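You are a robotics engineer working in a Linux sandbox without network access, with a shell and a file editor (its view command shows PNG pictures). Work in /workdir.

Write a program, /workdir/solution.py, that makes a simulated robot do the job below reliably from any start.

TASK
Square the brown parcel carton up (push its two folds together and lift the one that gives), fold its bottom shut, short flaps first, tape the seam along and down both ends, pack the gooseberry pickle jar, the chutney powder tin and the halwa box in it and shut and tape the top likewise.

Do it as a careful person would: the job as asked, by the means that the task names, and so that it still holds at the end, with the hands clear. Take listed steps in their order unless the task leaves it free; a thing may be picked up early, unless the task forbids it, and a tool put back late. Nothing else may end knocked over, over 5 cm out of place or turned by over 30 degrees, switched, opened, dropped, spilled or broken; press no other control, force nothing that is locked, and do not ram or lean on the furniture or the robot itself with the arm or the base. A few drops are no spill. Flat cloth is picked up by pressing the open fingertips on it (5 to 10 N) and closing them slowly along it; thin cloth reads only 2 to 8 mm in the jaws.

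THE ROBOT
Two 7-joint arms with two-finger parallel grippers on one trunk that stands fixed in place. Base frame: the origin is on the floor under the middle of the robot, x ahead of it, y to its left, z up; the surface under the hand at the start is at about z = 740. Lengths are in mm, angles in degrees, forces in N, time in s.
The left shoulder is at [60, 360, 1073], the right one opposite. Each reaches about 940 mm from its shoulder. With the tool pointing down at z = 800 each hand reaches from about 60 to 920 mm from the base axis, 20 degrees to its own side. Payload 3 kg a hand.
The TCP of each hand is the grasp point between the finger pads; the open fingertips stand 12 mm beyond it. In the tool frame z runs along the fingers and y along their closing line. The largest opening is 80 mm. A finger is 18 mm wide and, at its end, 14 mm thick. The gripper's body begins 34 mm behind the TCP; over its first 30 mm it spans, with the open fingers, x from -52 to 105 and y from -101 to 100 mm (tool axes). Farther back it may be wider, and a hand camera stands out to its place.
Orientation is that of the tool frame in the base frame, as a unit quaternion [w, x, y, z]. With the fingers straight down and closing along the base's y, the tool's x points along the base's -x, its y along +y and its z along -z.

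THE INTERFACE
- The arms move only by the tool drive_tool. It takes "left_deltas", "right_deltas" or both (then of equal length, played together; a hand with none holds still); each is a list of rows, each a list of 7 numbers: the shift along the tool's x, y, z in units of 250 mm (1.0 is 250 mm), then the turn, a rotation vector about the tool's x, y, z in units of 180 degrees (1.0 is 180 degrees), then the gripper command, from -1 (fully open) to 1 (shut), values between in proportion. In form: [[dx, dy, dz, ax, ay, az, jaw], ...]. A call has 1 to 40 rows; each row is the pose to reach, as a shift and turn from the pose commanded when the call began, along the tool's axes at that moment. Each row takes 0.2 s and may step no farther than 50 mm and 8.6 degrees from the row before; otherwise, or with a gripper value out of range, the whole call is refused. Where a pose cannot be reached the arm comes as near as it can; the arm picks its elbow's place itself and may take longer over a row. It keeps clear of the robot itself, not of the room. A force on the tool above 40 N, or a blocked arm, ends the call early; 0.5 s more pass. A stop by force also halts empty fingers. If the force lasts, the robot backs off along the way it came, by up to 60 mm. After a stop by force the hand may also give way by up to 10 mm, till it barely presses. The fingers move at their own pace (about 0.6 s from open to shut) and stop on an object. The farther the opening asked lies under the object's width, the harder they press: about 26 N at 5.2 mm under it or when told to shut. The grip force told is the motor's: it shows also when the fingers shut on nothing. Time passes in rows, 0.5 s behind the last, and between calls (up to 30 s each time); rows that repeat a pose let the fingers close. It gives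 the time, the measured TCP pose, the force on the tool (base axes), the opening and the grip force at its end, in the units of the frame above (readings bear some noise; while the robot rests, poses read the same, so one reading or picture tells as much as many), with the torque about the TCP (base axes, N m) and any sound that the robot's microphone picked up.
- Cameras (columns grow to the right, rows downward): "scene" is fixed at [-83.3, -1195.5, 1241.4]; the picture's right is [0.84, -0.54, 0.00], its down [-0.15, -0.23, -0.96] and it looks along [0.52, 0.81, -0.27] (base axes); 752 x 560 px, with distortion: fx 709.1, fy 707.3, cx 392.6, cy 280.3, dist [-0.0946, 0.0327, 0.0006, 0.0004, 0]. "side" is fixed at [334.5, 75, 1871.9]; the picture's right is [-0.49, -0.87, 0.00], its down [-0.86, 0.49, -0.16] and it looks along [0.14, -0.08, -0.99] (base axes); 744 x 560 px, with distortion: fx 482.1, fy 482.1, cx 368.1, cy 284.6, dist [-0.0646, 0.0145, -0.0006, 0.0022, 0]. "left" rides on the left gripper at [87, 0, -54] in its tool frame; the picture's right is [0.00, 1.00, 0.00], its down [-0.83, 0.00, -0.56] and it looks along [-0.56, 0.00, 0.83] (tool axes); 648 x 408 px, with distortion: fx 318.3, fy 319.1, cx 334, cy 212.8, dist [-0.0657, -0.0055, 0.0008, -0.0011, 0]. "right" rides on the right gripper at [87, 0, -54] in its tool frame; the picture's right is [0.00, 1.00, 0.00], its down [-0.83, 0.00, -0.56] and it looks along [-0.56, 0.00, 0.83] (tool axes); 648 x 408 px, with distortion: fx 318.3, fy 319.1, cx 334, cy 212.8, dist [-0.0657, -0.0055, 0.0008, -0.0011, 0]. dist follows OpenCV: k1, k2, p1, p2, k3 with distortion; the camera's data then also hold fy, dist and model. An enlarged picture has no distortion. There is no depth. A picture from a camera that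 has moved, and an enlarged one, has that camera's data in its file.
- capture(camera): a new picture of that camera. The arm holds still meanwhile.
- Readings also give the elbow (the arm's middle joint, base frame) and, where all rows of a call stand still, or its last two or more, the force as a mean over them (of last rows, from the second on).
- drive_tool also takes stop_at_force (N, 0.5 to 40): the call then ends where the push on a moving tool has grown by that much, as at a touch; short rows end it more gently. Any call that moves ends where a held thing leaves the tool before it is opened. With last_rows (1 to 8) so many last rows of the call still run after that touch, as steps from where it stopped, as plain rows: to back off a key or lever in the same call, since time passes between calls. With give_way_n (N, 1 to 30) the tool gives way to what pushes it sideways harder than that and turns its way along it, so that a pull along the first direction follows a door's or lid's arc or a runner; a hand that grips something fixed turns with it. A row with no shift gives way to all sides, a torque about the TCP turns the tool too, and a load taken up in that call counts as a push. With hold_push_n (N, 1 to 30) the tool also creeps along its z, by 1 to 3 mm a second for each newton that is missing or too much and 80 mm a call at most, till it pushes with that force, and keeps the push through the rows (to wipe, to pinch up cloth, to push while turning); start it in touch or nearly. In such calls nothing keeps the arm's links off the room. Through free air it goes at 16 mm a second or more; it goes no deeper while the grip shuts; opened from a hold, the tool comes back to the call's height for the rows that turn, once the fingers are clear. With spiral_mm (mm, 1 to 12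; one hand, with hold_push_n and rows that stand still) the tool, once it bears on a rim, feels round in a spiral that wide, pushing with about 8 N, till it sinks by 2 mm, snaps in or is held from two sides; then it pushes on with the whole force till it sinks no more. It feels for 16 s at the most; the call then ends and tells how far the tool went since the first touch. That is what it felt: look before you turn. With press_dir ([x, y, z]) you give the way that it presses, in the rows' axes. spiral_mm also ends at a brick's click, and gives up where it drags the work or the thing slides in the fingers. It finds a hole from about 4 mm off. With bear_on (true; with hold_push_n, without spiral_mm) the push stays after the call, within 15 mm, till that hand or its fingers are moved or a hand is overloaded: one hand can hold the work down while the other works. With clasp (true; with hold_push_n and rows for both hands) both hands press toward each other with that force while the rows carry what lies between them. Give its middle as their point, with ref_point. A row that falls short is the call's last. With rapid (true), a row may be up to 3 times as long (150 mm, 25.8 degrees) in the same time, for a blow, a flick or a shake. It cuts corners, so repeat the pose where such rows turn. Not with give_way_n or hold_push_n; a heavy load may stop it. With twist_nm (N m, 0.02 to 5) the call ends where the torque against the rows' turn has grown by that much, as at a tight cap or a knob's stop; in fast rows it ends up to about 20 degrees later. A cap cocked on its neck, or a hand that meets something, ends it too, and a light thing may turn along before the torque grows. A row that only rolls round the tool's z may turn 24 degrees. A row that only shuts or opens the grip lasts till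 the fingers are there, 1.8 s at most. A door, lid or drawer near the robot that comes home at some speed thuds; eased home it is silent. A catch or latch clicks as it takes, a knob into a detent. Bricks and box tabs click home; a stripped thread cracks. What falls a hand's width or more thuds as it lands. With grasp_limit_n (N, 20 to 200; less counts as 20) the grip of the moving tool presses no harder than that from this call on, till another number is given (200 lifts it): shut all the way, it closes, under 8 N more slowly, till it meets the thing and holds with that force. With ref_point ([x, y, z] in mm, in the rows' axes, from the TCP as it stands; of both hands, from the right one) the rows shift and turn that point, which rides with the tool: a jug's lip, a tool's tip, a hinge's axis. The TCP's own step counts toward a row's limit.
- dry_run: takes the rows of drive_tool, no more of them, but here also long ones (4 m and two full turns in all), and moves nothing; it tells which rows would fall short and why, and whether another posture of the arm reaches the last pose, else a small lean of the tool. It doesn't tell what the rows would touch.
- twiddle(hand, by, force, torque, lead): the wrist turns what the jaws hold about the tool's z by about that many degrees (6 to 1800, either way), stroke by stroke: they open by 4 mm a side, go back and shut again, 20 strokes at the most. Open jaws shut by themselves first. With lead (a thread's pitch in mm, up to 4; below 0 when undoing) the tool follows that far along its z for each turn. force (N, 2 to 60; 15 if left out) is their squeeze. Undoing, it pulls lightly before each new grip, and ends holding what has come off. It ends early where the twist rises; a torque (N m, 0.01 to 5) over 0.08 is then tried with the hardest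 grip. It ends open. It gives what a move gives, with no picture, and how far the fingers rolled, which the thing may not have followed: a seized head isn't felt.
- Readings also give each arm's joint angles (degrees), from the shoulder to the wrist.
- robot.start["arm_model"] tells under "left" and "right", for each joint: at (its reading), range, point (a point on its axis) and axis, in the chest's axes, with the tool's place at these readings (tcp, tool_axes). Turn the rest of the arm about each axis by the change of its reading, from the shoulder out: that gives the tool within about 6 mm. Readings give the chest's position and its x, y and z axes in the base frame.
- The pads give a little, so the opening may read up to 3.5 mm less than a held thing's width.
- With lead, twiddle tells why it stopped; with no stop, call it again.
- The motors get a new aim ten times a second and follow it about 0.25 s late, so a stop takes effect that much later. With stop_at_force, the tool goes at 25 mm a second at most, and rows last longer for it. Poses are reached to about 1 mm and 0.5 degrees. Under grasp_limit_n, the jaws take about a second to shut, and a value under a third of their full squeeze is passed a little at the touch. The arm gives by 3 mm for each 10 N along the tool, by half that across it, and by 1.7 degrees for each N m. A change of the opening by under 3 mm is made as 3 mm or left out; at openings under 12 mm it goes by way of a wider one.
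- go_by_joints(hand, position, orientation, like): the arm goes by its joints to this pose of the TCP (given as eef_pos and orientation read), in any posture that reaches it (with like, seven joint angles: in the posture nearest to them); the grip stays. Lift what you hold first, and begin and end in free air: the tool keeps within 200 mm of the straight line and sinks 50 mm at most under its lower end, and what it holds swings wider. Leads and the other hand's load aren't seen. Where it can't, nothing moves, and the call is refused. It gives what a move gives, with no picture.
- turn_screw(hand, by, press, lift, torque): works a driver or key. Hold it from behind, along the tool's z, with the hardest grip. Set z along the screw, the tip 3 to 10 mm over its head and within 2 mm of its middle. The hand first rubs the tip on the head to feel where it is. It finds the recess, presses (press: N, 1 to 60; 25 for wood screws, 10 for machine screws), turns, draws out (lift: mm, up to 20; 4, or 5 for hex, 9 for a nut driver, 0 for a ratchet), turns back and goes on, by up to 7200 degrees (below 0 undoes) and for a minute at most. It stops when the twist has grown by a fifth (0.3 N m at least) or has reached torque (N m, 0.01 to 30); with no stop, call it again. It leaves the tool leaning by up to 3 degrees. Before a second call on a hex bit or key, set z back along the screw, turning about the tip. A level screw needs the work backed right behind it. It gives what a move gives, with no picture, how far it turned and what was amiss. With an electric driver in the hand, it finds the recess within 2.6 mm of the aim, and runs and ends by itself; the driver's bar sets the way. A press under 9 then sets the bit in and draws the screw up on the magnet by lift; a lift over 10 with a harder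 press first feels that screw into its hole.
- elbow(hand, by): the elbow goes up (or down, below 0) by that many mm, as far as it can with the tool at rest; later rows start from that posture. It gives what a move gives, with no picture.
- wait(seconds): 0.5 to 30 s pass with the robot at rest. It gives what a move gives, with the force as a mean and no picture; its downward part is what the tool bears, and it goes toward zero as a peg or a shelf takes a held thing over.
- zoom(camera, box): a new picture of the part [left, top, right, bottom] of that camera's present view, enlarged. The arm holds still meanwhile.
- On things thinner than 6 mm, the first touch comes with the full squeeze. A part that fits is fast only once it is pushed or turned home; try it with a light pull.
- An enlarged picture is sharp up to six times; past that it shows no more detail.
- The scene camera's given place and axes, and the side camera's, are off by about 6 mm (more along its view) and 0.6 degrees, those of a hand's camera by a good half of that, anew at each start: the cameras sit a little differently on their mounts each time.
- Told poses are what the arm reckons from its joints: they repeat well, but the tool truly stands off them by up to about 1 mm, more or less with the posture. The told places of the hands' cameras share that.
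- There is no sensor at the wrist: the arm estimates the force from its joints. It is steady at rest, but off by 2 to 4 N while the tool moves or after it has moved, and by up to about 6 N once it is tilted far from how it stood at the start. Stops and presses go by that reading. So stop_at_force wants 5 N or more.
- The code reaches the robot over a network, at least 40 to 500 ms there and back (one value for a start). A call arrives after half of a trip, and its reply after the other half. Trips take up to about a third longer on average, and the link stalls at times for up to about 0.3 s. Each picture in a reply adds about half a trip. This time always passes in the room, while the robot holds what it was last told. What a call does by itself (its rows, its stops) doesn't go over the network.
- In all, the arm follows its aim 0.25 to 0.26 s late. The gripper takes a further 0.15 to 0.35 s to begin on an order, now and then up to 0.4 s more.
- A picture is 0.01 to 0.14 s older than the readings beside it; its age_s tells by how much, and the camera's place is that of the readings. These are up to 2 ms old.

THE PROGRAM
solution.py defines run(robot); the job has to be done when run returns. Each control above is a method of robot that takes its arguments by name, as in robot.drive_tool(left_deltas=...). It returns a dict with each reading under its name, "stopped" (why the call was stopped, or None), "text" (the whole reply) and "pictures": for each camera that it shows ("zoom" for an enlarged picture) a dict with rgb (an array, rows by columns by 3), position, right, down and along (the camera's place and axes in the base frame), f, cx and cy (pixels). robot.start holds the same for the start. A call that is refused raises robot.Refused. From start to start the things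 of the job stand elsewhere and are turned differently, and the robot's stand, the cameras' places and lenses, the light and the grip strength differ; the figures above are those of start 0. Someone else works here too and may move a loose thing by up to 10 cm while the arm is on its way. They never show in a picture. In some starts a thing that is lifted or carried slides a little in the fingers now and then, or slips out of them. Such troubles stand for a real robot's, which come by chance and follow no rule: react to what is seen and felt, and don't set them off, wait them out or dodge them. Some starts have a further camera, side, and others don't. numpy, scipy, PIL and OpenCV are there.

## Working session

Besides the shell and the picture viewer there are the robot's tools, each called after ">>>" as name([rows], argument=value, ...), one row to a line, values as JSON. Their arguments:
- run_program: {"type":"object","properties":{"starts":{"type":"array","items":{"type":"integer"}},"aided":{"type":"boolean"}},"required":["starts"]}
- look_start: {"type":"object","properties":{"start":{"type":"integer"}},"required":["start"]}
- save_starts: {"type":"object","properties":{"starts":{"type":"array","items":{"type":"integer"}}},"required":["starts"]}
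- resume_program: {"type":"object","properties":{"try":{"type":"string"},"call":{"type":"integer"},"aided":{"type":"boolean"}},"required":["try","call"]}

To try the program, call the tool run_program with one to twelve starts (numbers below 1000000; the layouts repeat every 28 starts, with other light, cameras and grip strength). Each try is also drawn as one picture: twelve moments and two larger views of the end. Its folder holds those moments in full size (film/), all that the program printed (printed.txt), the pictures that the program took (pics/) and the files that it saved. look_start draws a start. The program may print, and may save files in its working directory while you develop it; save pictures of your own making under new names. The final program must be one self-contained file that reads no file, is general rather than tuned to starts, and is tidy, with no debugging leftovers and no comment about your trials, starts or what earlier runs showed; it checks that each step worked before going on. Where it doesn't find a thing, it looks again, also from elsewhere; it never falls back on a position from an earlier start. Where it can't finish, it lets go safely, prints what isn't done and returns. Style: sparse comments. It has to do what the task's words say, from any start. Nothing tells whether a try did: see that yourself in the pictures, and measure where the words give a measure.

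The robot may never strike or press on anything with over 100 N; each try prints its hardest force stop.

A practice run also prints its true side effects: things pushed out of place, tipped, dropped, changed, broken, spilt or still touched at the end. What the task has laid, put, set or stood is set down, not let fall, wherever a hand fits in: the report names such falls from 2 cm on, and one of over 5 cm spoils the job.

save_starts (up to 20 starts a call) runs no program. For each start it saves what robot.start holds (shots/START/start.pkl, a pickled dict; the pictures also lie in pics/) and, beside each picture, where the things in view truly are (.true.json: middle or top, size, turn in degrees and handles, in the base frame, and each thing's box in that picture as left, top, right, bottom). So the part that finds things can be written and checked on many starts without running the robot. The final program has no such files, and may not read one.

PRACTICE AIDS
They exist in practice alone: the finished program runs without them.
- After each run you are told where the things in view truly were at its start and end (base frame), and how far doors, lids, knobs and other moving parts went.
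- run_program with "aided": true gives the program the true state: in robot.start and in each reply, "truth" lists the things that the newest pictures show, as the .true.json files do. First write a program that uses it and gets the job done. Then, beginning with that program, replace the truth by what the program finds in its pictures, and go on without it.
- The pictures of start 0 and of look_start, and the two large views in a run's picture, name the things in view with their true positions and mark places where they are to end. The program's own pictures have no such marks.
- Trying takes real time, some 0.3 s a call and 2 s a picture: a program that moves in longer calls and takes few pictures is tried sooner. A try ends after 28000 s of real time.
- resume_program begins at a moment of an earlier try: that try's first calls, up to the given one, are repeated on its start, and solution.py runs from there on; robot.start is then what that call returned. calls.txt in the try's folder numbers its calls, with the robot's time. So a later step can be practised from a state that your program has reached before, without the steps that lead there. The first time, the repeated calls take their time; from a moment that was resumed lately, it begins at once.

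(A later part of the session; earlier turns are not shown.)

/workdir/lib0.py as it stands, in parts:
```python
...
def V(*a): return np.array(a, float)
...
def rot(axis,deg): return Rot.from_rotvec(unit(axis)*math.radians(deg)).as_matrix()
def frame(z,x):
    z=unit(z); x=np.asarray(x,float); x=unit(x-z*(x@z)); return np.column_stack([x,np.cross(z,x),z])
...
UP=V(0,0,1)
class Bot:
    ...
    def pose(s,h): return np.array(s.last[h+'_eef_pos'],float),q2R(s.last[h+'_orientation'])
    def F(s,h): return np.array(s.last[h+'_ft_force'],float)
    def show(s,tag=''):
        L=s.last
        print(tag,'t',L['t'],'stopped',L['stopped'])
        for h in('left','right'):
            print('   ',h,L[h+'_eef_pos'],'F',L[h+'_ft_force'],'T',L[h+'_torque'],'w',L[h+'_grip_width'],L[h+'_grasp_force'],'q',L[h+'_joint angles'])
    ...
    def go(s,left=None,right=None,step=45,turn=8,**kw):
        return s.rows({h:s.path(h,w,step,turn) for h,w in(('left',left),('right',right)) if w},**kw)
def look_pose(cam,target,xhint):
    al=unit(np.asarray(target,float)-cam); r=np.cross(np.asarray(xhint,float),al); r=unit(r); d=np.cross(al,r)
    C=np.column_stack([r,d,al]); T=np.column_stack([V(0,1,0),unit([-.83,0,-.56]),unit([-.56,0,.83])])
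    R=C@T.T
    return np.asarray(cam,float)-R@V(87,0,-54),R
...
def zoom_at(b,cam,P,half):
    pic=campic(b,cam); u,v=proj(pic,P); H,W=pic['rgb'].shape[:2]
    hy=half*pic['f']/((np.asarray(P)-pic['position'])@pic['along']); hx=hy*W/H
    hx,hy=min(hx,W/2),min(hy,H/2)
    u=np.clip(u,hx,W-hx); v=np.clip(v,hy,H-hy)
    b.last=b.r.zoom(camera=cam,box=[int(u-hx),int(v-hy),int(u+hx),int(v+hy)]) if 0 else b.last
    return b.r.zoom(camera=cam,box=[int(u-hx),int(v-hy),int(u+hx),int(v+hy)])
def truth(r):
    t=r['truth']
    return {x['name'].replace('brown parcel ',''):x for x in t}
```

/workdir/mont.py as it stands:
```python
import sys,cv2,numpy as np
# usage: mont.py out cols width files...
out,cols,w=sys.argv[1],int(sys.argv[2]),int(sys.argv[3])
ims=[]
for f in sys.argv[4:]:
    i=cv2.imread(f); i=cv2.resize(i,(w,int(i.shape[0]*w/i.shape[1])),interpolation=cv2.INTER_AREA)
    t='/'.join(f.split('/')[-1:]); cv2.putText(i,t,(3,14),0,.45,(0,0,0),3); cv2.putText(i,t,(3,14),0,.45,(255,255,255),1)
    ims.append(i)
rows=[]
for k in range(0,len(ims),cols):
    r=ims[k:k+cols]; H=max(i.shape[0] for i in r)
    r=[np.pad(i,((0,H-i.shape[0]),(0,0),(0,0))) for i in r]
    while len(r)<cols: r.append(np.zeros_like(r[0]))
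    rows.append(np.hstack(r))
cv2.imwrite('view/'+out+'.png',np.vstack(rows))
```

View /workdir/view/a.png

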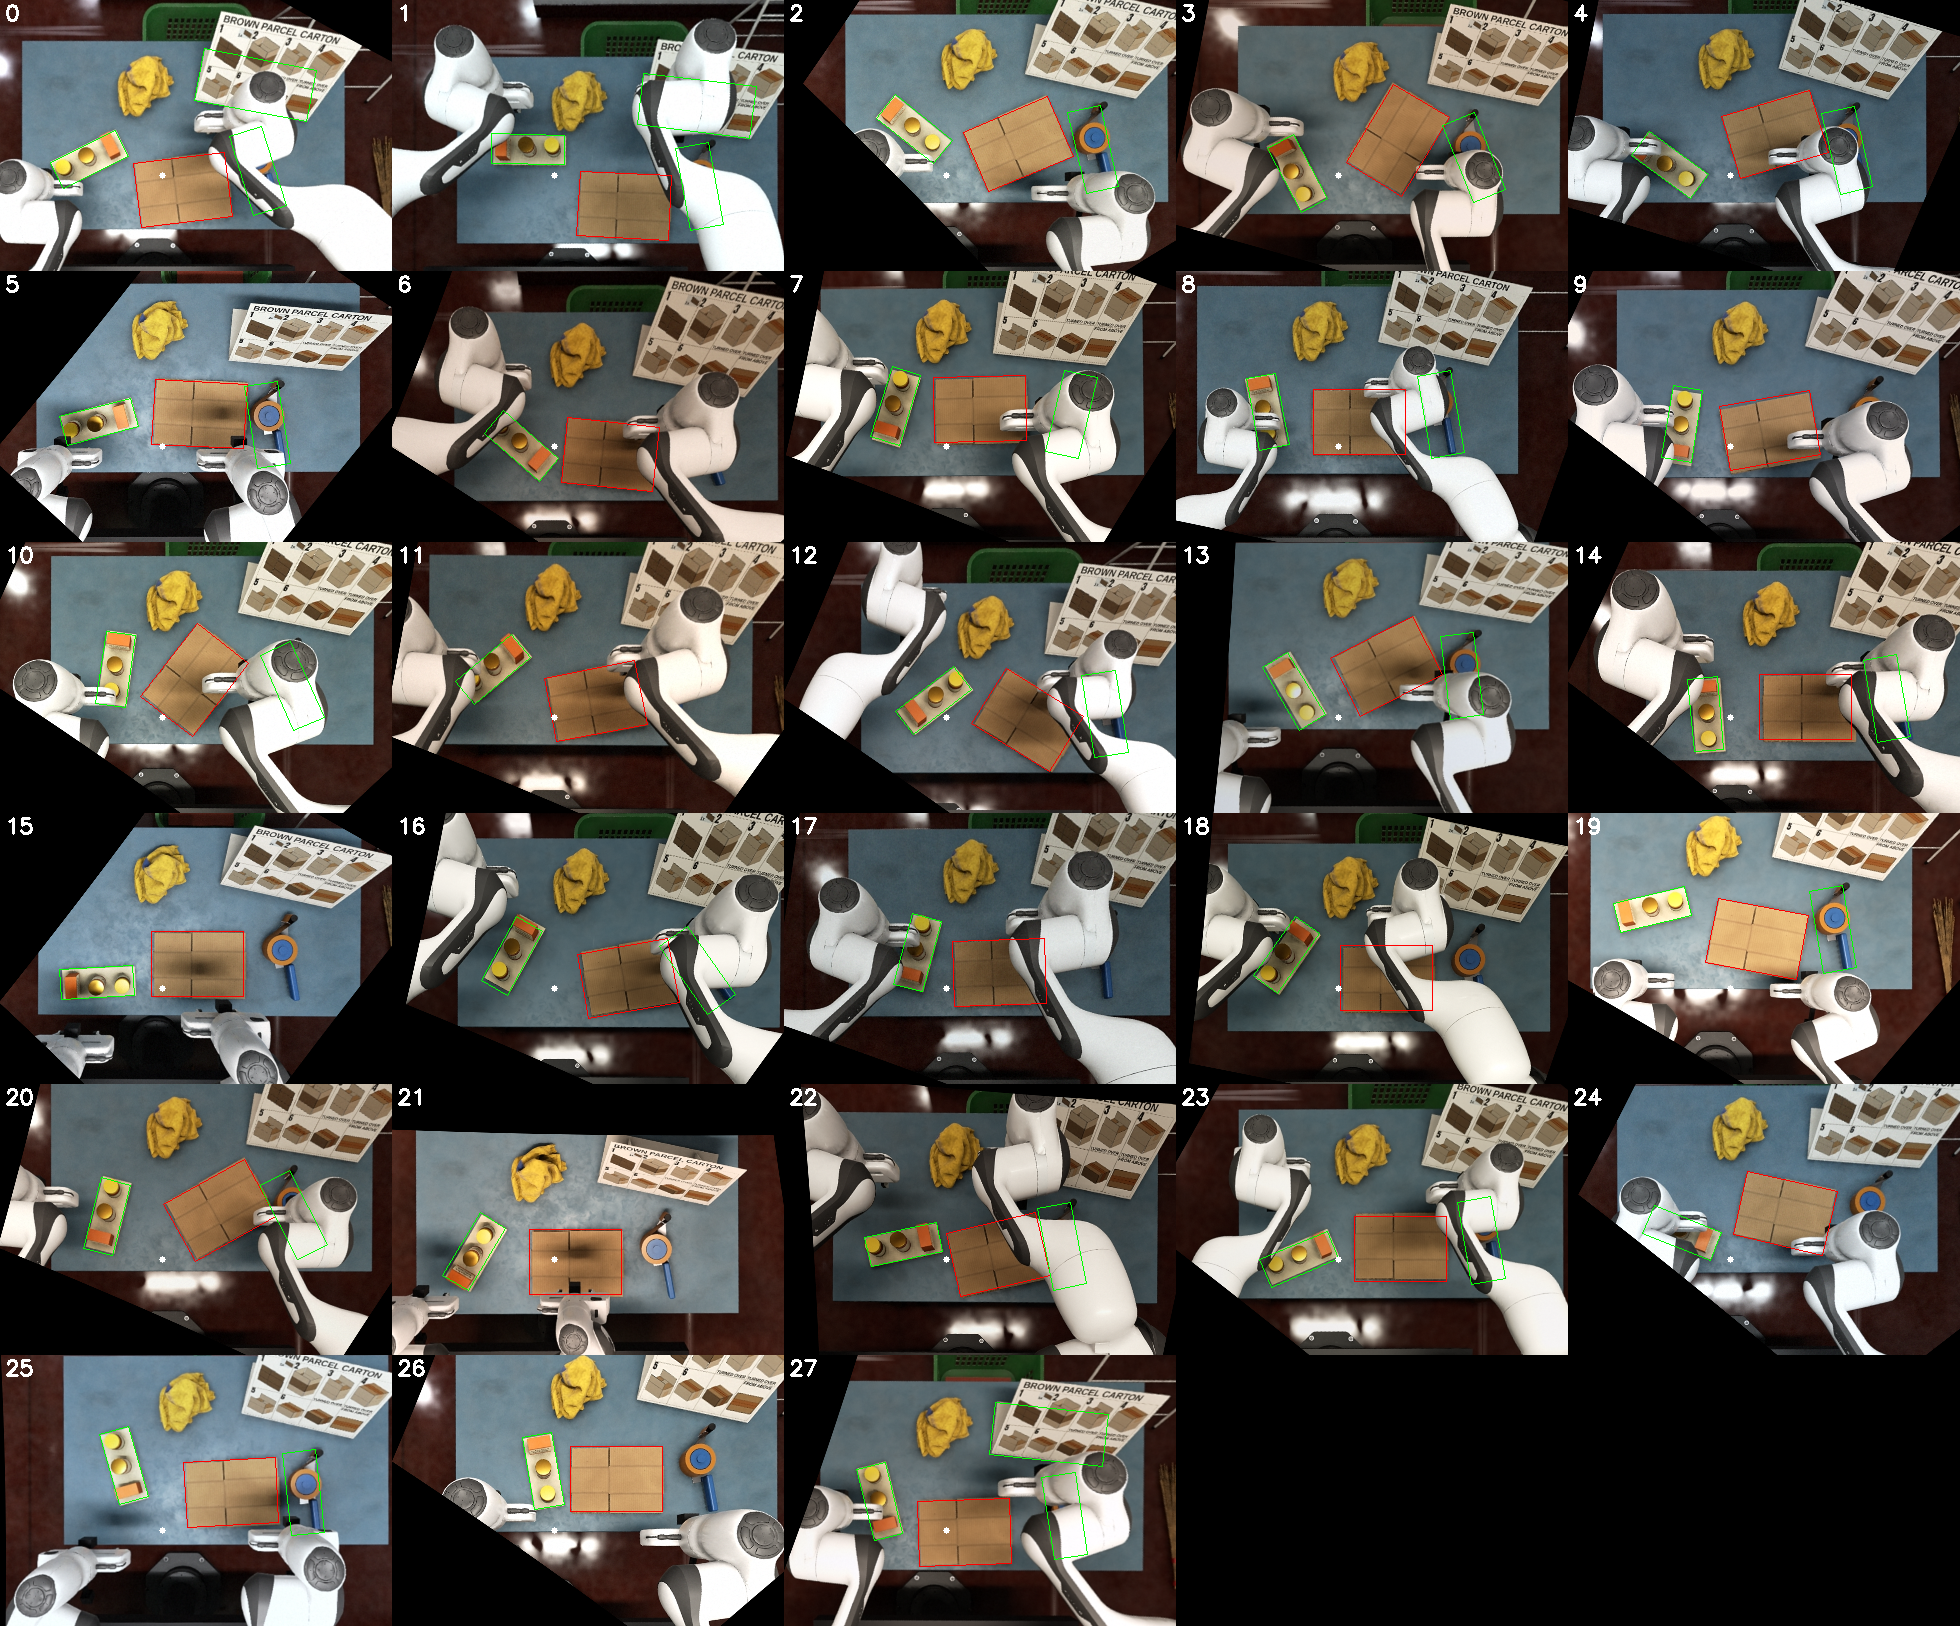

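```bash
cd /workdir; cat >> lib0.py <<'EOF'
def ctruth(b,cams=('side',),tag=''):
    T={}
    for c in cams:
        r=b.r.capture(camera=c); T.update(truth(r))
    s=tag+' '
    if 'carton' in T: x=T['carton']; s+=f"front {x['centre']} yaw {x['yaw']} tilt {x['tilt']} "
    if 'carton inside' in T: x=T['carton inside']; s+=f"in {x['top']} {x['yaw']} "
    s+=' '.join(f"{''.join(w[:2] for w in n.split()[1:3])}={x['now']:.0f}" for n,x in sorted(T.items()) if 'now' in x)
    print(s); return T
def brief(b,tag=''):
    L=b.last
    print(tag,'t',L['t'],(L['stopped'] or '')[:70],'|',' | '.join(f"{h[0]} {np.array(L[h+'_eef_pos'])} F{np.array(L[h+'_ft_force'])} w{L[h+'_grip_width']}" for h in('left','right')))
EOF
cat > exp1.py <<'EOF'
def run(robot):
    b=Bot(robot); T=truth(robot.start)
    yaw=T['carton inside']['yaw']; ex=rot(UP,yaw)@V(1,0,0); ez=np.cross(UP,ex)
    c=V(*T['carton inside']['top'])+45*ez; c[2]=740
    tl=35
    RL=frame(ex*math.sin(math.radians(tl))-UP*math.cos(math.radians(tl)),ex)
    RR=frame(-UP,-ex)
    def tipL(s,z): return c+ex*s+UP*z-RL@V(-9,0,12)
    def tipR(s,z): return c+ex*s+UP*z-RR@V(9,0,12)
    b.go(left=[(tipL(-125,150),RL,50),(tipL(-125,15),)],right=[(tipR(255,150),RR,50),(tipR(255,15),)]); b.show()
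    b.go(left=[(tipL(-125,-5),)],stop_at_force=5); brief(b); print(b.pose('left')[0]-tipL(-125,0))
    b.go(right=[(tipR(255,-5),)],stop_at_force=5); brief(b); print(b.pose('right')[0]-tipR(255,0))
    b.go(left=[(tipL(-125,1.5),),(tipL(-112,1.5),)],right=[(tipR(255,2),),(tipR(248,2),)],step=5); brief(b)
    ctruth(b)
    b.go(right=[(tipR(225,2),)],stop_at_force=8); brief(b); ctruth(b)
    s0=(b.pose('right')[0]-tipR(0,0))@ex
    for th in(5,10,15,20,30,40,50):
        t=math.radians(th)
        b.go(right=[(tipR(s0-140*(1-math.cos(t))-min(3,th*.3),2+140*(math.sin(t)-.035)),)],step=8); brief(b,th); ctruth(b)
    zoom_at(b,'scene',c+UP*50+ex*50,180)
    b.go(right=[(b.cmd['right'][0]+ex*70,)],step=15); brief(b); ctruth(b)
    robot.wait(seconds=10); ctruth(b)
EOF
cat lib0.py exp1.py > solution.py
```

```text
(no output)
```

>>> run_program(starts=[21], aided=true)

```text
start 21: the program ran to its end; ended at 32 s after 26 calls; force stops 0; side effects: parcel left is still touched; picture: runs/005_start21/film.png
truly, at the start (base frame, mm): brown parcel carton middle [490.0, -10.0, 742.0], turned -90.0 degrees; gooseberry pickle jar middle [606.0, 249.0, 782.0], turned 59.0 degrees; brown parcel carton inside top [445.0, -10.0, 813.0], turned -90.0 degrees; chutney powder tin middle [529.0, 295.0, 783.0], turned 59.0 degrees; halwa box middle [452.0, 341.0, 778.0], turned 59.0 degrees; brown parcel carton back wall middle [490.0, -150.0, 751.0], turned to 178.0 degrees (shut 90.0, open 0.0); brown parcel carton left wall middle [490.0, 20.0, 748.0], turned to 2.0 degrees (shut 90.0, open 0.0); brown parcel carton back bottom flap middle [404.0, -150.0, 751.0], turned to 0.0 degrees (shut 90.0, open 0.0); brown parcel carton right wall middle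 [490.0, -180.0, 744.0], turned to 2.0 degrees (shut 90.0, open 0.0); brown parcel carton front bottom flap middle [404.0, -10.0, 742.0], turned to 0.0 degrees (shut 90.0, open 0.0); brown parcel carton back top flap middle [576.0, -150.0, 751.0], turned to 0.0 degrees (shut 90.0, open 0.0); brown parcel carton left bottom flap middle [408.0, 20.0, 748.0], turned to 0.0 degrees (shut 90.0, open 0.0); brown parcel carton front top flap middle [576.0, -10.0, 742.0], turned to 0.0 degrees (shut 90.0, open 0.0); brown parcel carton right bottom flap middle [408.0, -180.0, 744.0], turned to -0.0 degrees (shut 90.0, open 0.0); brown parcel carton left top flap middle [572.0, 20.0, 748.0], turned to 0.0 degrees (shut 90.0, open 0.0); food board middle [529.0, 295.0, 744.0], turned 59.0 degrees
truly, at the end (base frame, mm): brown parcel carton middle [490.0, -1.0, 742.0], turned -90.0 degrees; gooseberry pickle jar middle [606.0, 249.0, 782.0], turned 59.0 degrees; brown parcel carton inside top [446.0, -1.0, 813.0], turned -90.0 degrees; chutney powder tin middle [529.0, 295.0, 783.0], turned 59.0 degrees; halwa box middle [452.0, 341.0, 778.0], turned 59.0 degrees; brown parcel carton left wall middle [490.0, 29.0, 748.0], turned to 2.0 degrees (shut 90.0, open 0.0); brown parcel carton left top flap middle [573.0, 29.0, 748.0], turned to 0.0 degrees (shut 90.0, open 0.0); brown parcel carton left bottom flap middle [408.0, 29.0, 748.0], turned to 0.0 degrees (shut 90.0, open 0.0); brown parcel carton front top flap middle [576.0, -1.0, 742.0], turned to 0.0 degrees (shut 90.0, open 0.0); brown parcel carton front bottom flap middle [404.0, -1.0, 742.0], turned to 0.0 degrees (shut 90.0, open 0.0); blue tape gun middle [520.0, -380.0, 769.0], turned 10.0 degrees; brown parcel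 carton right wall middle [490.0, -171.0, 744.0], turned to 2.0 degrees (shut 90.0, open 0.0); brown parcel carton back wall middle [490.0, -141.0, 751.0], turned to 178.0 degrees (shut 90.0, open 0.0); brown parcel carton right top flap middle [572.0, -171.0, 744.0], turned to 0.2 degrees (shut 90.0, open 0.0); brown parcel carton right bottom flap middle [407.0, -171.0, 744.0], turned to -0.0 degrees (shut 90.0, open 0.0); brown parcel carton back top flap middle [576.0, -141.0, 750.0], turned to 0.1 degrees (shut 90.0, open 0.0)
truly, parts that move: brown parcel carton back wall turns from 90 (shut) to 0 (open) degrees: 178 at the start, 178 to 178 on the way, 178 at the end; brown parcel carton left wall turns from 90 (shut) to 0 (open) degrees: 2 at the start, 2 to 2 on the way, 2 at the end; brown parcel carton back bottom flap turns from 90 (shut) to 0 (open) degrees: 0 at the start, 0 to 0.1 on the way, 0.1 at the end; brown parcel carton right wall turns from 90 (shut) to 0 (open) degrees: 2 at the start, 2 to 2 on the way, 2 at the end; brown parcel carton front bottom flap turns from 90 (shut) to 0 (open) degrees: 0 at the start, 0 to 0 on the way, 0 at the end; brown parcel carton back top flap turns from 90 (shut) to 0 (open) degrees: 0 at the start, 0 to 0.1 on the way, 0.1 at the end; brown parcel carton left bottom flap turns from 90 (shut) to 0 (open) degrees: 0 at the start, 0 to 0 on the way, 0 at the end; brown parcel carton front top flap turns from 90 (shut) to 0 (open) degrees: 0 at the start, 0 to 0 on the way, 0 at the end
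ight hand): the force on the tool changed by as muc | l [490.6 103.4 758. ] F[2.5 1.7 3.2] w49.8 | r [ 489.3 -251.4  753.8] F[0.4 1.  0. ] w50.2
 front [490.0, -1.0, 742.0] yaw -90.0 tilt 0 in [446.0, -1.0, 813.0] -90.0 babo=0 bawa=178 frbo=0 frto=0 lebo=0 leto=0 lewa=2 ribo=-0 rito=-0 riwa=2
5 t 10.9  | l [490.6 103.4 758. ] F[3.3 1.3 2.8] w49.8 | r [ 490.3 -250.2  761.4] F[ 0.9 -0.2 -2.3] w50.2
 front [490.0, -1.0, 742.0] yaw -90.0 tilt 0 in [446.0, -1.0, 813.0] -90.0 bato=0 bawa=178 frbo=0 frto=0 lebo=0 leto=0 lewa=2 ribo=-0 rito=-0 riwa=2
10 t 12.0  | l [490.6 104.6 758.3] F[0.9 3.8 3.6] w50.2 | r [ 490.1 -248.3  773.2] F[ 0.4 -3.2 -2.3] w50.2
 front [490.0, 0.0, 745.0] yaw -90.0 tilt 2 in [446.0, 2.0, 816.0] -90.0 bato=0 bawa=178 frbo=0 frto=0 lebo=0 leto=0 lewa=2 ribo=-0 rito=-0 riwa=2
15 t 13.2  | l [490.7 105.6 758.3] F[0.5 5.8 2.7] w50.2 | r [ 490.5 -246.4  785. ] F[ 0.3 -5.5 -1.7] w50.2
 front [490.0, 1.0, 748.0] yaw -90.0 tilt 4 in [446.0, 6.0, 820.0] -90.0 bato=0 bawa=178 frbo=0 frto=0 lebo=0 leto=0 lewa=2 ribo=-0 rito=-0 riwa=2
20 t 14.3  | l [490.6 103.8 758.5] F[1.2 3.9 4.2] w50.2 | r [ 490.2 -239.8  797.7] F[ 0.7  0.4 -1.6] w50.2
 front [490.0, 0.0, 742.0] yaw -90.0 tilt 0 in [446.0, 0.0, 813.0] -90.0 babo=0 bato=0 bawa=178 frbo=0 frto=0 lebo=0 leto=0 lewa=2 ribo=-0 rito=0 riwa=2
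30 t 15.8  | l [490.6 103.7 758.5] F[1.5 3.3 3.3] w50.2 | r [ 490.3 -229.8  818.9] F[-0.7  0.9 -2. ] w50.2
 front [490.0, 0.0, 742.0] yaw -90.0 tilt 0 in [446.0, 0.0, 813.0] -90.0 babo=0 bato=0 bawa=178 frbo=0 frto=0 lebo=0 leto=0 lewa=2 ribo=-0 rito=0 riwa=2
40 t 17.4  | l [490.6 103.7 758.5] F[1.8 3.  3.4] w50.2 | r [ 490.1 -216.2  838.6] F[-1.8  0.1 -2.1] w50.2
 front [490.0, -1.0, 742.0] yaw -90.0 tilt 0 in [446.0, 0.0, 813.0] -90.0 babo=0 bato=0 bawa=178 frbo=0 frto=0 lebo=0 leto=0 lewa=2 ribo=-0 rito=0 riwa=2
50 t 18.9  | l [490.5 103.6 758.5] F[1.5 3.1 3.9] w50.2 | r [ 490.6 -199.   856.7] F[-1.5 -1.6 -1. ] w50.2
 front [490.0, -1.0, 742.0] yaw -90.0 tilt 0 in [446.0, 0.0, 813.0] -90.0 babo=0 bato=0 bawa=178 frbo=0 frto=0 lebo=0 leto=0 lewa=2 ribo=-0 rito=0 riwa=2
 t 20.8  | l [490.5 103.6 758.5] F[1.4 3.8 4.2] w50.2 | r [ 490.4 -269.2  856.9] F[-0.6  1.9 -2. ] w50.2
 front [490.0, -1.0, 742.0] yaw -90.0 tilt 0 in [446.0, -1.0, 813.0] -90.0 bato=0 bawa=178 frbo=0 frto=0 lebo=0 leto=0 lewa=2 ribo=-0 rito=0 riwa=2
 front [490.0, -1.0, 742.0] yaw -90.0 tilt 0 in [446.0, -1.0, 813.0] -90.0 bato=0 bawa=178 frbo=0 frto=0 lebo=0 leto=0 lewa=2 ribo=-0 rito=0 riwa=2
```

```bash
cd /workdir; head -8 runs/005_start21/printed.txt | cut -c1-220; cat >> lib0.py <<'EOF'
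import builtins,os
_log=open('log.txt','w')
def print(*a): builtins.print(*a,file=_log,flush=True)
EOF
cat > exp1.py <<'EOF'
def run(robot):
    b=Bot(robot); T=truth(robot.start)
    yaw=T['carton inside']['yaw']; ex=rot(UP,yaw)@V(1,0,0); ez=np.cross(UP,ex)
    c=V(*T['carton inside']['top'])+45*ez; c[2]=740
    tl=15
    RL=frame(ex*math.sin(math.radians(tl))-UP*math.cos(math.radians(tl)),-ex)
    RL=frame(-UP,ex)
    RR=frame(-UP,-ex)
    def tipL(s,z): return c+ex*s+UP*z-RL@V(9,0,12)
    def tipR(s,z): return c+ex*s+UP*z-RR@V(9,0,12)
    b.go(left=[(tipL(-110,150),RL,50),(tipL(-110,15),)],right=[(tipR(250,150),RR,50),(tipR(250,15),)])
    b.go(left=[(tipL(-110,1.5),),(tipL(-101,1.5),)],right=[(tipR(250,2),),(tipR(243,2),)],step=5); brief(b)
    for s in range(241,228,-2):
        b.go(right=[(tipR(s,2),)]); brief(b,s); T=ctruth(b)
        if T['carton left wall']['now']>4 or b.last['stopped']: break
    zoom_at(b,'scene',c+UP*10+ex*240,60)
    for z in (5,8,12,16,20,25,30,40,50,60):
        s-=0.3+z*.05
        b.go(right=[(tipR(s,z),)]); brief(b,(s,z)); T=ctruth(b)
    zoom_at(b,'scene',c+UP*50+ex*50,180)
    b.go(right=[(b.cmd['right'][0]+ex*70,)],step=15); brief(b); ctruth(b)
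    robot.wait(seconds=10); ctruth(b)
EOF
cat lib0.py exp1.py > solution.py
cat > last.sh <<'EOF'
#!/bin/bash
d=$(ls -d /workdir/runs/* | sort | tail -1); echo $d
cat $d/log.txt 2>/dev/null | cut -c1-${1:-230}
EOF
chmod +x last.sh
```

```text
 t 3.6 stopped None
    left [489.8, 114.4, 770.5] F [-0.7, 0.4, 1.3] T [-0.07, 0.06, -0.03] w 50.2 0.0 q [11.5, 28.0, 14.7, 133.8, 82.0, 25.2, 35.9]
    right [490.0, -273.8, 767.3] F [0.7, 0.7, -0.3] T [-0.15, 0.01, 0.12] w 50.2 0.1 q [14.1, 22.1, -2.0, 146.6, 4.0, 11.4, 98.3]
 t 5.2 stopped in row 1 (left hand): the force on the tool changed by as much | l [489.5 114.6 755. ] F[-0.5  2.3  1.9] w49.8 | r [ 490.  -273.8  767.2] F[ 0.   0.5 -0.8] w50.2
[-0.5  0.1  0. ]
 t 6.8 stopped in row 1 (right hand): the force on the tool changed by as muc | l [489.5 114.5 755. ] F[1.1 1.1 0.3] w50.2 | r [ 490.2 -274.3  752.3] F[1.1 0.3 1.1] w49.8
[ 0.2 -0.3  0.3]
 t 8.2  | l [489.9 101.1 756.4] F[0.4 1.  0. ] w50.2 | r [ 489.4 -266.3  753.8] F[ 1.3 -1.3 -1.1] w50.2
```

>>> run_program(starts=[21], aided=true)

```text
start 21: the program ran to its end; ended at 34 s after 42 calls; force stops 0; side effects: none; picture: runs/006_start21/film.png
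truly, at the start (base frame, mm): brown parcel carton middle [490.0, -10.0, 742.0], turned -90.0 degrees; gooseberry pickle jar middle [606.0, 249.0, 782.0], turned 59.0 degrees; brown parcel carton inside top [445.0, -10.0, 813.0], turned -90.0 degrees; chutney powder tin middle [529.0, 295.0, 783.0], turned 59.0 degrees; halwa box middle [452.0, 341.0, 778.0], turned 59.0 degrees; brown parcel carton back wall middle [490.0, -150.0, 751.0], turned to 178.0 degrees (shut 90.0, open 0.0); brown parcel carton left wall middle [490.0, 20.0, 748.0], turned to 2.0 degrees (shut 90.0, open 0.0); brown parcel carton back bottom flap middle [404.0, -150.0, 751.0], turned to 0.0 degrees (shut 90.0, open 0.0); brown parcel carton right wall middle [490.0, -180.0, 744.0], turned to 2.0 degrees (shut 90.0, open 0.0); brown parcel carton front bottom flap middle [404.0, -10.0, 742.0], turned to 0.0 degrees (shut 90.0, open 0.0); brown parcel carton back top flap middle [576.0, -150.0, 751.0], turned to 0.0 degrees (shut 90.0, open 0.0); brown parcel carton left bottom flap middle [408.0, 20.0, 748.0], turned to 0.0 degrees (shut 90.0, open 0.0); brown parcel carton front top flap middle [576.0, -10.0, 742.0], turned to 0.0 degrees (shut 90.0, open 0.0); brown parcel carton right bottom flap middle [408.0, -180.0, 744.0], turned to -0.0 degrees (shut 90.0, open 0.0); brown parcel carton left top flap middle [572.0, 20.0, 748.0], turned to 0.0 degrees (shut 90.0, open 0.0); food board middle [529.0, 295.0, 744.0], turned 59.0 degrees
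truly, at the end (base frame, mm): brown parcel carton middle [490.0, -10.0, 742.0], turned -90.0 degrees; gooseberry pickle jar middle [606.0, 249.0, 782.0], turned 59.0 degrees; brown parcel carton inside top [445.0, -10.0, 814.0], turned -90.0 degrees; chutney powder tin middle [529.0, 295.0, 783.0], turned 59.0 degrees; halwa box middle [452.0, 341.0, 778.0], turned 59.0 degrees; brown parcel carton left wall middle [490.0, 20.0, 748.0], turned to 2.0 degrees (shut 90.0, open 0.0); blue tape gun middle [520.0, -380.0, 769.0], turned 10.0 degrees; brown parcel carton left top flap middle [572.0, 20.0, 748.0], turned to 0.1 degrees (shut 90.0, open 0.0); brown parcel carton left bottom flap middle [407.0, 20.0, 748.0], turned to 0.1 degrees (shut 90.0, open 0.0); brown parcel carton right wall middle [490.0, -181.0, 744.0], turned to 2.0 degrees (shut 90.0, open 0.0); brown parcel carton front top flap middle [576.0, -10.0, 742.0], turned to -0.0 degrees (shut 90.0, open 0.0); brown parcel carton front bottom flap middle [403.0, -11.0, 742.0], turned to -0.0 degrees (shut 90.0, open 0.0); brown parcel carton right top flap middle [572.0, -180.0, 744.0], turned to 0.0 degrees (shut 90.0, open 0.0); brown parcel carton right bottom flap middle [407.0, -181.0, 744.0], turned to 0.0 degrees (shut 90.0, open 0.0); brown parcel carton back wall middle [490.0, -150.0, 751.0], turned to 178.0 degrees (shut 90.0, open 0.0); brown parcel carton back top flap middle [576.0, -150.0, 750.0], turned to 0.2 degrees (shut 90.0, open 0.0)
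truly, parts that move: brown parcel carton back wall turns from 90 (shut) to 0 (open) degrees: 178 at the start, 178 to 178 on the way, 178 at the end; brown parcel carton left wall turns from 90 (shut) to 0 (open) degrees: 2 at the start, 2 to 2 on the way, 2 at the end; brown parcel carton back bottom flap turns from 90 (shut) to 0 (open) degrees: 0 at the start, 0 to 0 on the way, 0 at the end; brown parcel carton right wall turns from 90 (shut) to 0 (open) degrees: 2 at the start, 2 to 2 on the way, 2 at the end; brown parcel carton front bottom flap turns from 90 (shut) to 0 (open) degrees: 0 at the start, 0 to 0 on the way, -0 at the end; brown parcel carton back top flap turns from 90 (shut) to 0 (open) degrees: 0 at the start, 0 to 0.2 on the way, 0.2 at the end; brown parcel carton left bottom flap turns from 90 (shut) to 0 (open) degrees: 0 at the start, 0 to 0.1 on the way, 0.1 at the end; brown parcel carton front top flap turns from 90 (shut) to 0 (open) degrees: 0 at the start, 0 to 0 on the way, -0 at the end
```

```bash
cd /workdir; ./last.sh | sed 's/ babo.*lewa/ lewa/; s/ bato.*lewa/ lewa/'; ls runs/006*
```

```text
/workdir/runs/006_start21
 t 5.7  | l [489.9  99.7 753.6] F[ 0.7 -0.1 -0.2] w50.2 | r [ 490.7 -261.9  753.5] F[-1.  -1.4  0.1] w50.2
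241 t 6.5  | l [490.   99.8 753.8] F[ 0.7 -0.3 -0.2] w50.2 | r [ 490.7 -259.8  753.7] F[-0.5 -1.8 -0.1] w50.2
 front [490.0, -10.0, 742.0] yaw -90.0 tilt 0 in [445.0, -10.0, 813.0] -90.0 lewa=2 ribo=-0 rito=-0 riwa=2
239 t 7.4  | l [490.   99.9 753.8] F[ 0.5  0.1 -0.1] w50.2 | r [ 490.4 -258.1  753.5] F[ 0.3 -2.7  0.7] w50.2
 front [490.0, -9.0, 742.0] yaw -90.0 tilt 0 in [445.0, -9.0, 814.0] -90.0 lewa=2 ribo=-0 rito=-0 riwa=2
237 t 8.3  | l [490.  101.  753.7] F[ 0.7  3.  -0.7] w50.2 | r [ 490.6 -256.9  753.4] F[ 0.4 -5.5  0.5] w50.2
 front [490.0, -8.0, 742.0] yaw -90.0 tilt 0 in [445.0, -8.0, 814.0] -90.0 lewa=2 ribo=-0 rito=-0 riwa=2
235 t 9.2  | l [490.  101.8 753.7] F[ 0.1  5.1 -0.1] w50.2 | r [ 490.4 -255.8  753.2] F[ 0.4 -8.1  1.1] w50.2
 front [490.0, -7.0, 742.0] yaw -90.0 tilt 0 in [445.0, -7.0, 813.0] -90.0 lewa=2 ribo=-0 rito=-0 riwa=2
233 t 10.2  | l [490.3 102.8 753.6] F[ 1.1  8.1 -0.4] w50.2 | r [ 490.2 -255.1  753.3] F[  0.7 -10.4   1.1] w50.2
 front [490.0, -6.0, 742.0] yaw -90.0 tilt 0 in [445.0, -6.0, 813.0] -90.0 lewa=2 ribo=-0 rito=-0 riwa=2
231 t 11.1  | l [490.1 104.  753.4] F[1.5 9.4 0.7] w50.2 | r [ 490.3 -253.8  753.4] F[  1.  -13.2   1.4] w50.2
 front [490.0, -5.0, 742.0] yaw -90.0 tilt 0 in [445.0, -5.0, 813.0] -90.0 lewa=2 ribo=-0 rito=-0 riwa=2
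229 t 12.0  | l [490.3 104.8 753.4] F[ 2.3 11.1  0.9] w50.2 | r [ 490.  -252.9  753.4] F[  1.4 -15.1   1.9] w50.2
 front [490.0, -4.0, 742.0] yaw -90.0 tilt 0 in [445.0, -4.0, 813.0] -90.0 lewa=2 ribo=-0 rito=-0 riwa=2
(228.45, 5) t 13.1  | l [490.2 105.  753.4] F[ 2.1 11.8  1.2] w50.2 | r [ 490.3 -252.6  756. ] F[  1.5 -14.2  -0.2] w50.2
 front [490.0, -4.0, 743.0] yaw -90.0 tilt 0 in [445.0, -3.0, 814.0] -90.0 lewa=2 ribo=-0 rito=-0 riwa=2
(227.75, 8) t 14.0  | l [490.2 105.7 753.7] F[ 1.  13.9  1.4] w50.2 | r [ 490.4 -251.8  759.4] F[  2.2 -15.5  -1.2] w50.2
 front [490.0, -3.0, 743.0] yaw -90.0 tilt 1 in [445.0, -2.0, 815.0] -90.0 lewa=2 ribo=-0 rito=-0 riwa=2
(226.85, 12) t 15.0  | l [490.2 106.  753.7] F[ 1.3 14.6  1.3] w50.2 | r [ 490.3 -251.3  762.7] F[  1.7 -16.3  -1.9] w50.2
 front [490.0, -3.0, 744.0] yaw -90.0 tilt 2 in [445.0, -1.0, 816.0] -90.0 lewa=2 ribo=-0 rito=-0 riwa=2
(225.75, 16) t 15.9  | l [490.2 106.2 753.7] F[ 1.1 15.3  2.2] w50.2 | r [ 490.5 -250.9  767.6] F[  1.3 -17.2  -2. ] w50.2
 front [490.0, -3.0, 746.0] yaw -90.0 tilt 2 in [446.0, 0.0, 818.0] -90.0 lewa=2 ribo=-0 rito=-0 riwa=2
(224.45, 20) t 16.8  | l [490.2 106.9 753.7] F[ 0.7 17.4  4.9] w50.2 | r [ 490.4 -249.7  771.5] F[ -0.3 -19.5  -1.8] w50.2
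 front [490.0, -2.0, 747.0] yaw -90.0 tilt 3 in [446.0, 2.0, 819.0] -90.0 lewa=2 ribo=-0 rito=-0 riwa=2
(222.89999999999998, 25) t 17.8  | l [490.2 107.2 753.7] F[ 1.8 17.7  3.2] w50.2 | r [ 490.4 -249.2  777. ] F[ -0.2 -19.8  -0.7] w50.2
 front [490.0, -1.0, 749.0] yaw -90.0 tilt 4 in [446.0, 4.0, 820.0] -90.0 lewa=2 ribo=-0 rito=-0 riwa=2
(221.09999999999997, 30) t 18.7  | l [490.6 107.8 753.7] F[ 2.1 19.1  4.1] w50.2 | r [ 490.6 -247.9  781.8] F[ -0.2 -22.5   0.1] w50.2
 front [490.0, -1.0, 750.0] yaw -90.0 tilt 5 in [446.0, 5.0, 822.0] -90.0 lewa=2 ribo=-0 rito=-0 riwa=2
(218.79999999999995, 40) t 19.6  | l [490.6 108.2 753.6] F[ 2.2 20.5  4.4] w50.2 | r [ 490.4 -246.3  792.2] F[  0.4 -23.6   0.9] w50.2
 front [490.0, 0.0, 754.0] yaw -90.0 tilt 7 in [446.0, 9.0, 825.0] -90.0 lewa=2 ribo=-0 rito=-0 riwa=2
(215.99999999999994, 50) t 20.6  | l [490.6 108.4 753.4] F[ 1.7 21.2  4. ] w50.2 | r [ 490.  -243.6  802.4] F[  0.7 -25.6   1.6] w50.2
 front [490.0, 1.0, 758.0] yaw -90.0 tilt 9 in [446.0, 12.0, 829.0] -90.0 lewa=2 ribo=-0 rito=-0 riwa=2
(212.69999999999993, 60) t 21.5  | l [490.6 109.7 753.5] F[ 0.6 23.3  5.3] w50.2 | r [ 490.3 -240.9  813.1] F[  0.2 -27.7   2.8] w50.2
 front [490.0, 2.0, 761.0] yaw -90.0 tilt 11 in [446.0, 16.0, 831.0] -90.0 lewa=2 ribo=-0 rito=-0 riwa=2
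 t 23.4  | l [490.   99.8 753.5] F[-0.7  0.   0.5] w50.2 | r [ 490.  -301.6  812.1] F[ 0.9  1.9 -1. ] w50.2
 front [490.0, -10.0, 742.0] yaw -90.0 tilt 0 in [445.0, -10.0, 814.0] -90.0 lewa=2 ribo=0 rito=0 riwa=2
 front [490.0, -10.0, 742.0] yaw -90.0 tilt 0 in [445.0, -10.0, 814.0] -90.0 lewa=2 ribo=0 rito=0 riwa=2
calls.txt
film
film.png
log.txt
pics
printed.txt
solution.py
```

```bash
cd /workdir; sed -i "s/x\['now'\]:.0f/x['now']:.1f/" lib0.py; cat >> lib0.py <<'EOF'
def wall(b,tag=''):
    T=truth(b.r.capture(camera='side')); w=[x['now'] if 'back' not in n else 180-x['now'] for n,x in T.items() if 'wall' in n]
    x=T.get('carton',{})
    print(tag,'FL',b.F('left'),'FR',b.F('right'),'L',b.pose('left')[0],'R',b.pose('right')[0],'th',w[:1],x.get('centre'),x.get('tilt'),(b.last['stopped'] or '')[:50])
    return w[0] if w else 0
def sind(a): return math.sin(math.radians(a))
def cosd(a): return math.cos(math.radians(a))
EOF
cat > exp1.py <<'EOF'
def run(robot):
    b=Bot(robot); T=truth(robot.start)
    yaw=T['carton inside']['yaw']; ex=rot(UP,yaw)@V(1,0,0); ez=np.cross(UP,ex)
    c=V(*T['carton inside']['top'])+45*ez; c[2]=740
    for h,s in(('left',-100),('right',240)):
        tg=c+ex*s-ez*50+UP*5
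        p,R=look_pose(tg-ez*125+UP*32+ex*np.sign(s)*25,tg+UP*0,V(0,0,1)); 
        R=frame(-UP*cosd(20)+ez*sind(20),-ez); p=tg-ez*125+UP*105+ex*np.sign(s)*30-R@V(87,0,-54)
        b.go(**{h:[(p+UP*80,R),(p,R)]}); brief(b); zoom_at(b,h,tg,18)
    def trial(tl,zl,tr,zr,lift):
        print('trial',tl,zl,tr,zr,lift)
        RL=frame(ex*sind(tl)-UP*cosd(tl),ex); RR=frame(-ex*sind(tr)-UP*cosd(tr),-ex)
        def tipL(s,z): return c+ex*s+UP*z-RL@V(9,0,12)
        def tipR(s,z): return c+ex*s+UP*z-RR@V(9,0,12)
        b.go(left=[(tipL(-110,60),RL,50),(tipL(-110,15),)],right=[(tipR(250,60),RR,50),(tipR(250,15),)])
        b.go(left=[(tipL(-110,zl),),(tipL(-101,zl),)],right=[(tipR(250,zr),),(tipR(241,zr),)],step=5)
        for k in (3,6,9,12,13.5):
            b.go(left=[(tipL(-100+k,zl+(k*.6 if lift=='l' else 0)),)],right=[(tipR(240-k,zr+(k*.6 if lift=='r' else 0)),)],step=1)
            if wall(b,k)>5 or b.last['stopped']: break
        else:
            b.go(left=[(tipL(-110,zl),)],right=[(tipR(250,zr),)],step=3); return False
        return True
    if trial(8,2.5,0,9.5,'r'): return
    if trial(8,2.5,8,2.5,''): return
    if trial(8,2.5,0,9.5,'l'): return
    if trial(0,1,0,1,'l'): return
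EOF
cat lib0.py exp1.py > solution.py
```

```text
(no output)
```

>>> run_program(starts=[21], aided=true)

```text
start 21: the program ran to its end; ended at 58 s after 56 calls; force stops 0; side effects: none; picture: runs/007_start21/film.png
truly, at the start (base frame, mm): brown parcel carton middle [490.0, -10.0, 742.0], turned -90.0 degrees; gooseberry pickle jar middle [606.0, 249.0, 782.0], turned 59.0 degrees; brown parcel carton inside top [445.0, -10.0, 813.0], turned -90.0 degrees; chutney powder tin middle [529.0, 295.0, 783.0], turned 59.0 degrees; halwa box middle [452.0, 341.0, 778.0], turned 59.0 degrees; brown parcel carton back wall middle [490.0, -150.0, 751.0], turned to 178.0 degrees (shut 90.0, open 0.0); brown parcel carton left wall middle [490.0, 20.0, 748.0], turned to 2.0 degrees (shut 90.0, open 0.0); brown parcel carton back bottom flap middle [404.0, -150.0, 751.0], turned to 0.0 degrees (shut 90.0, open 0.0); brown parcel carton right wall middle [490.0, -180.0, 744.0], turned to 2.0 degrees (shut 90.0, open 0.0); brown parcel carton front bottom flap middle [404.0, -10.0, 742.0], turned to 0.0 degrees (shut 90.0, open 0.0); brown parcel carton back top flap middle [576.0, -150.0, 751.0], turned to 0.0 degrees (shut 90.0, open 0.0); brown parcel carton left bottom flap middle [408.0, 20.0, 748.0], turned to 0.0 degrees (shut 90.0, open 0.0); brown parcel carton front top flap middle [576.0, -10.0, 742.0], turned to 0.0 degrees (shut 90.0, open 0.0); brown parcel carton right bottom flap middle [408.0, -180.0, 744.0], turned to -0.0 degrees (shut 90.0, open 0.0); brown parcel carton left top flap middle [572.0, 20.0, 748.0], turned to 0.0 degrees (shut 90.0, open 0.0); food board middle [529.0, 295.0, 744.0], turned 59.0 degrees
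truly, at the end (base frame, mm): brown parcel carton middle [489.0, -11.0, 742.0], turned -90.0 degrees; gooseberry pickle jar middle [606.0, 249.0, 782.0], turned 59.0 degrees; brown parcel carton inside top [444.0, -11.0, 813.0], turned -90.0 degrees; chutney powder tin middle [529.0, 295.0, 783.0], turned 59.0 degrees; halwa box middle [452.0, 341.0, 778.0], turned 59.0 degrees; brown parcel carton right wall middle [489.0, -181.0, 744.0], turned to 2.0 degrees (shut 90.0, open 0.0); brown parcel carton left wall middle [489.0, 19.0, 748.0], turned to 2.0 degrees (shut 90.0, open 0.0); blue tape gun middle [520.0, -380.0, 769.0], turned 10.0 degrees; brown parcel carton back wall middle [489.0, -151.0, 751.0], turned to 178.0 degrees (shut 90.0, open 0.0); brown parcel carton right top flap middle [572.0, -180.0, 744.0], turned to 0.2 degrees (shut 90.0, open 0.0); brown parcel carton left top flap middle [571.0, 20.0, 748.0], turned to 0.0 degrees (shut 90.0, open 0.0); brown parcel carton right bottom flap middle [407.0, -181.0, 744.0], turned to -0.0 degrees (shut 90.0, open 0.0); brown parcel carton left bottom flap middle [406.0, 19.0, 748.0], turned to 0.0 degrees (shut 90.0, open 0.0); brown parcel carton back top flap middle [575.0, -150.0, 751.0], turned to 0.0 degrees (shut 90.0, open 0.0); brown parcel carton back bottom flap middle [403.0, -151.0, 751.0], turned to 0.0 degrees (shut 90.0, open 0.0); brown parcel carton front top flap middle [575.0, -10.0, 742.0], turned to 0.2 degrees (shut 90.0, open 0.0)
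truly, parts that move: brown parcel carton back wall turns from 90 (shut) to 0 (open) degrees: 178 at the start, 175.1 to 178 on the way, 178 at the end; brown parcel carton left wall turns from 90 (shut) to 0 (open) degrees: 2 at the start, 2 to 4.9 on the way, 2 at the end; brown parcel carton back bottom flap turns from 90 (shut) to 0 (open) degrees: 0 at the start, 0 to 0 on the way, 0 at the end; brown parcel carton right wall turns from 90 (shut) to 0 (open) degrees: 2 at the start, 2 to 4.9 on the way, 2 at the end; brown parcel carton front bottom flap turns from 90 (shut) to 0 (open) degrees: 0 at the start, 0 to 0 on the way, 0 at the end; brown parcel carton back top flap turns from 90 (shut) to 0 (open) degrees: 0 at the start, 0 to 0 on the way, 0 at the end; brown parcel carton left bottom flap turns from 90 (shut) to 0 (open) degrees: 0 at the start, 0 to 0 on the way, 0 at the end; brown parcel carton front top flap turns from 90 (shut) to 0 (open) degrees: 0 at the start, 0 to 0.2 on the way, 0.2 at the end
```

```bash
cd /workdir; ./last.sh; python3 mont.py a 2 648 runs/007*/pics/*zoom.png
```

```text
/workdir/runs/007_start21
 t 2.4  | l [415.  120.3 828.5] F[ 0.7 -0.1  0.8] w80.2 | r [ 478.6  -76.5 1003.9] F[-0.2  0.   0.4] w80.2
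 t 6.0  | l [414.9 120.3 828.9] F[ 0.  -1.3  0.6] w80.2 | r [ 415.6 -279.7  829.1] F[1.1 1.3 1.3] w80.2
trial 8 2.5 0 9.5 r
3 FL [ 0.5  7.6 -0.4] FR [ 0.1 -7.4  0.3] L [490.2 100.5 753.2] R [ 490.4 -258.7  763. ] th [2.0] [490.0, -10.0, 742.0] 0 
6 FL [-0.5 15.3  1.5] FR [  0.8 -15.7  -0.5] L [490.7 100.2 753.2] R [ 490.4 -258.5  764.2] th [3.0] [490.0, -10.0, 742.0] 0 
9 FL [-1.3 21.6  2.9] FR [  0.8 -21.    0.1] L [491.2  99.9 753.2] R [ 490.9 -258.2  766.5] th [3.8] [490.0, -10.0, 742.0] 0 
12 FL [-0.7 28.7  4. ] FR [ -0.1 -29.4   0.7] L [491.3  99.8 753.2] R [ 490.9 -258.   768.4] th [4.6] [490.0, -10.0, 742.0] 0 
13.5 FL [-1.1 32.6  3.2] FR [ -0.4 -32.9   0.3] L [491.5  99.9 753.2] R [ 490.8 -257.8  769.3] th [4.9] [490.0, -10.0, 742.0] 0 
trial 8 2.5 8 2.5 
3 FL [0.7 9.2 1.8] FR [-0.2 -8.2 -1. ] L [490.4 100.1 753.3] R [ 490.2 -260.5  753.4] th [2.0] [489.0, -10.0, 742.0] 0 
6 FL [ 1.6 14.3  0.9] FR [ -0.2 -14.4  -1.3] L [490.2 100.1 753.3] R [ 490.4 -260.2  753.4] th [2.0] [490.0, -10.0, 742.0] 0 
9 FL [-0.1 21.   3. ] FR [  0.  -21.7  -1.7] L [490.9 100.2 753. ] R [ 490.4 -260.   753.5] th [2.0] [490.0, -10.0, 742.0] 0 
12 FL [ 0.4 28.3  4.1] FR [ -0.8 -30.2  -0.7] L [491.  100.4 753. ] R [ 490.8 -259.6  753.5] th [2.0] [490.0, -10.0, 742.0] 0 
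13.5 FL [ 0.3 30.9  3.5] FR [ -0.3 -31.6   1.6] L [491.  100.4 753. ] R [ 490.9 -259.5  753.5] th [2.0] [490.0, -10.0, 742.0] 0 
trial 8 2.5 0 9.5 l
3 FL [-1.1  9.3  0.1] FR [ 0.2 -8.3  0.2] L [490.2 100.6 755.2] R [ 490.2 -258.5  761.4] th [2.0] [490.0, -10.0, 742.0] 0 
6 FL [ 0.5 15.7  0.3] FR [ -0.6 -14.1   0.8] L [490.6 100.5 756.1] R [ 490.1 -258.1  761. ] th [2.0] [490.0, -9.0, 743.0] 0 
9 FL [ 0.  20.5 -0.8] FR [ -0.1 -19.5  -0.5] L [490.3 100.4 757.1] R [ 489.6 -257.9  760.4] th [2.0] [490.0, -9.0, 743.0] 1 
12 FL [-0.5 29.4 -1.9] FR [ -1.1 -28.3  -1.4] L [490.4 100.1 758.4] R [ 490.3 -257.8  760. ] th [2.1] [490.0, -9.0, 744.0] 1 
13.5 FL [-0.1 33.3 -1.4] FR [ -0.6 -31.6  -1. ] L [490.6 100.7 759. ] R [ 489.9 -257.5  760. ] th [2.3] [490.0, -9.0, 744.0] 1 
trial 0 1 0 1 l
3 FL [ 0.4  8.4 -0.4] FR [ 0.2 -7.4 -0.2] L [490.3  99.5 754.5] R [ 490.  -258.3  752.5] th [2.0] [489.0, -10.0, 742.0] 0 
6 FL [ 0.2 15.9 -1.2] FR [ -0.4 -14.5   0. ] L [489.8  99.6 755.3] R [ 489.7 -258.1  752.3] th [2.0] [489.0, -9.0, 742.0] 0 
9 FL [-0.3 23.  -1.6] FR [  0.1 -20.9   1.7] L [490.1  99.7 756.3] R [ 489.9 -257.8  752.3] th [2.4] [489.0, -9.0, 743.0] 1 
12 FL [-0.8 29.9  0.1] FR [ -2.5 -28.4   2.8] L [490.6  99.9 757.5] R [ 490.1 -257.7  752.4] th [2.7] [490.0, -9.0, 744.0] 1 
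13.5 FL [-1.4 31.2 -0.4] FR [ -2.8 -31.8   3.5] L [490.5  99.8 758.5] R [ 490.3 -257.7  752.4] th [3.0] [490.0, -9.0, 744.0] 1 
```

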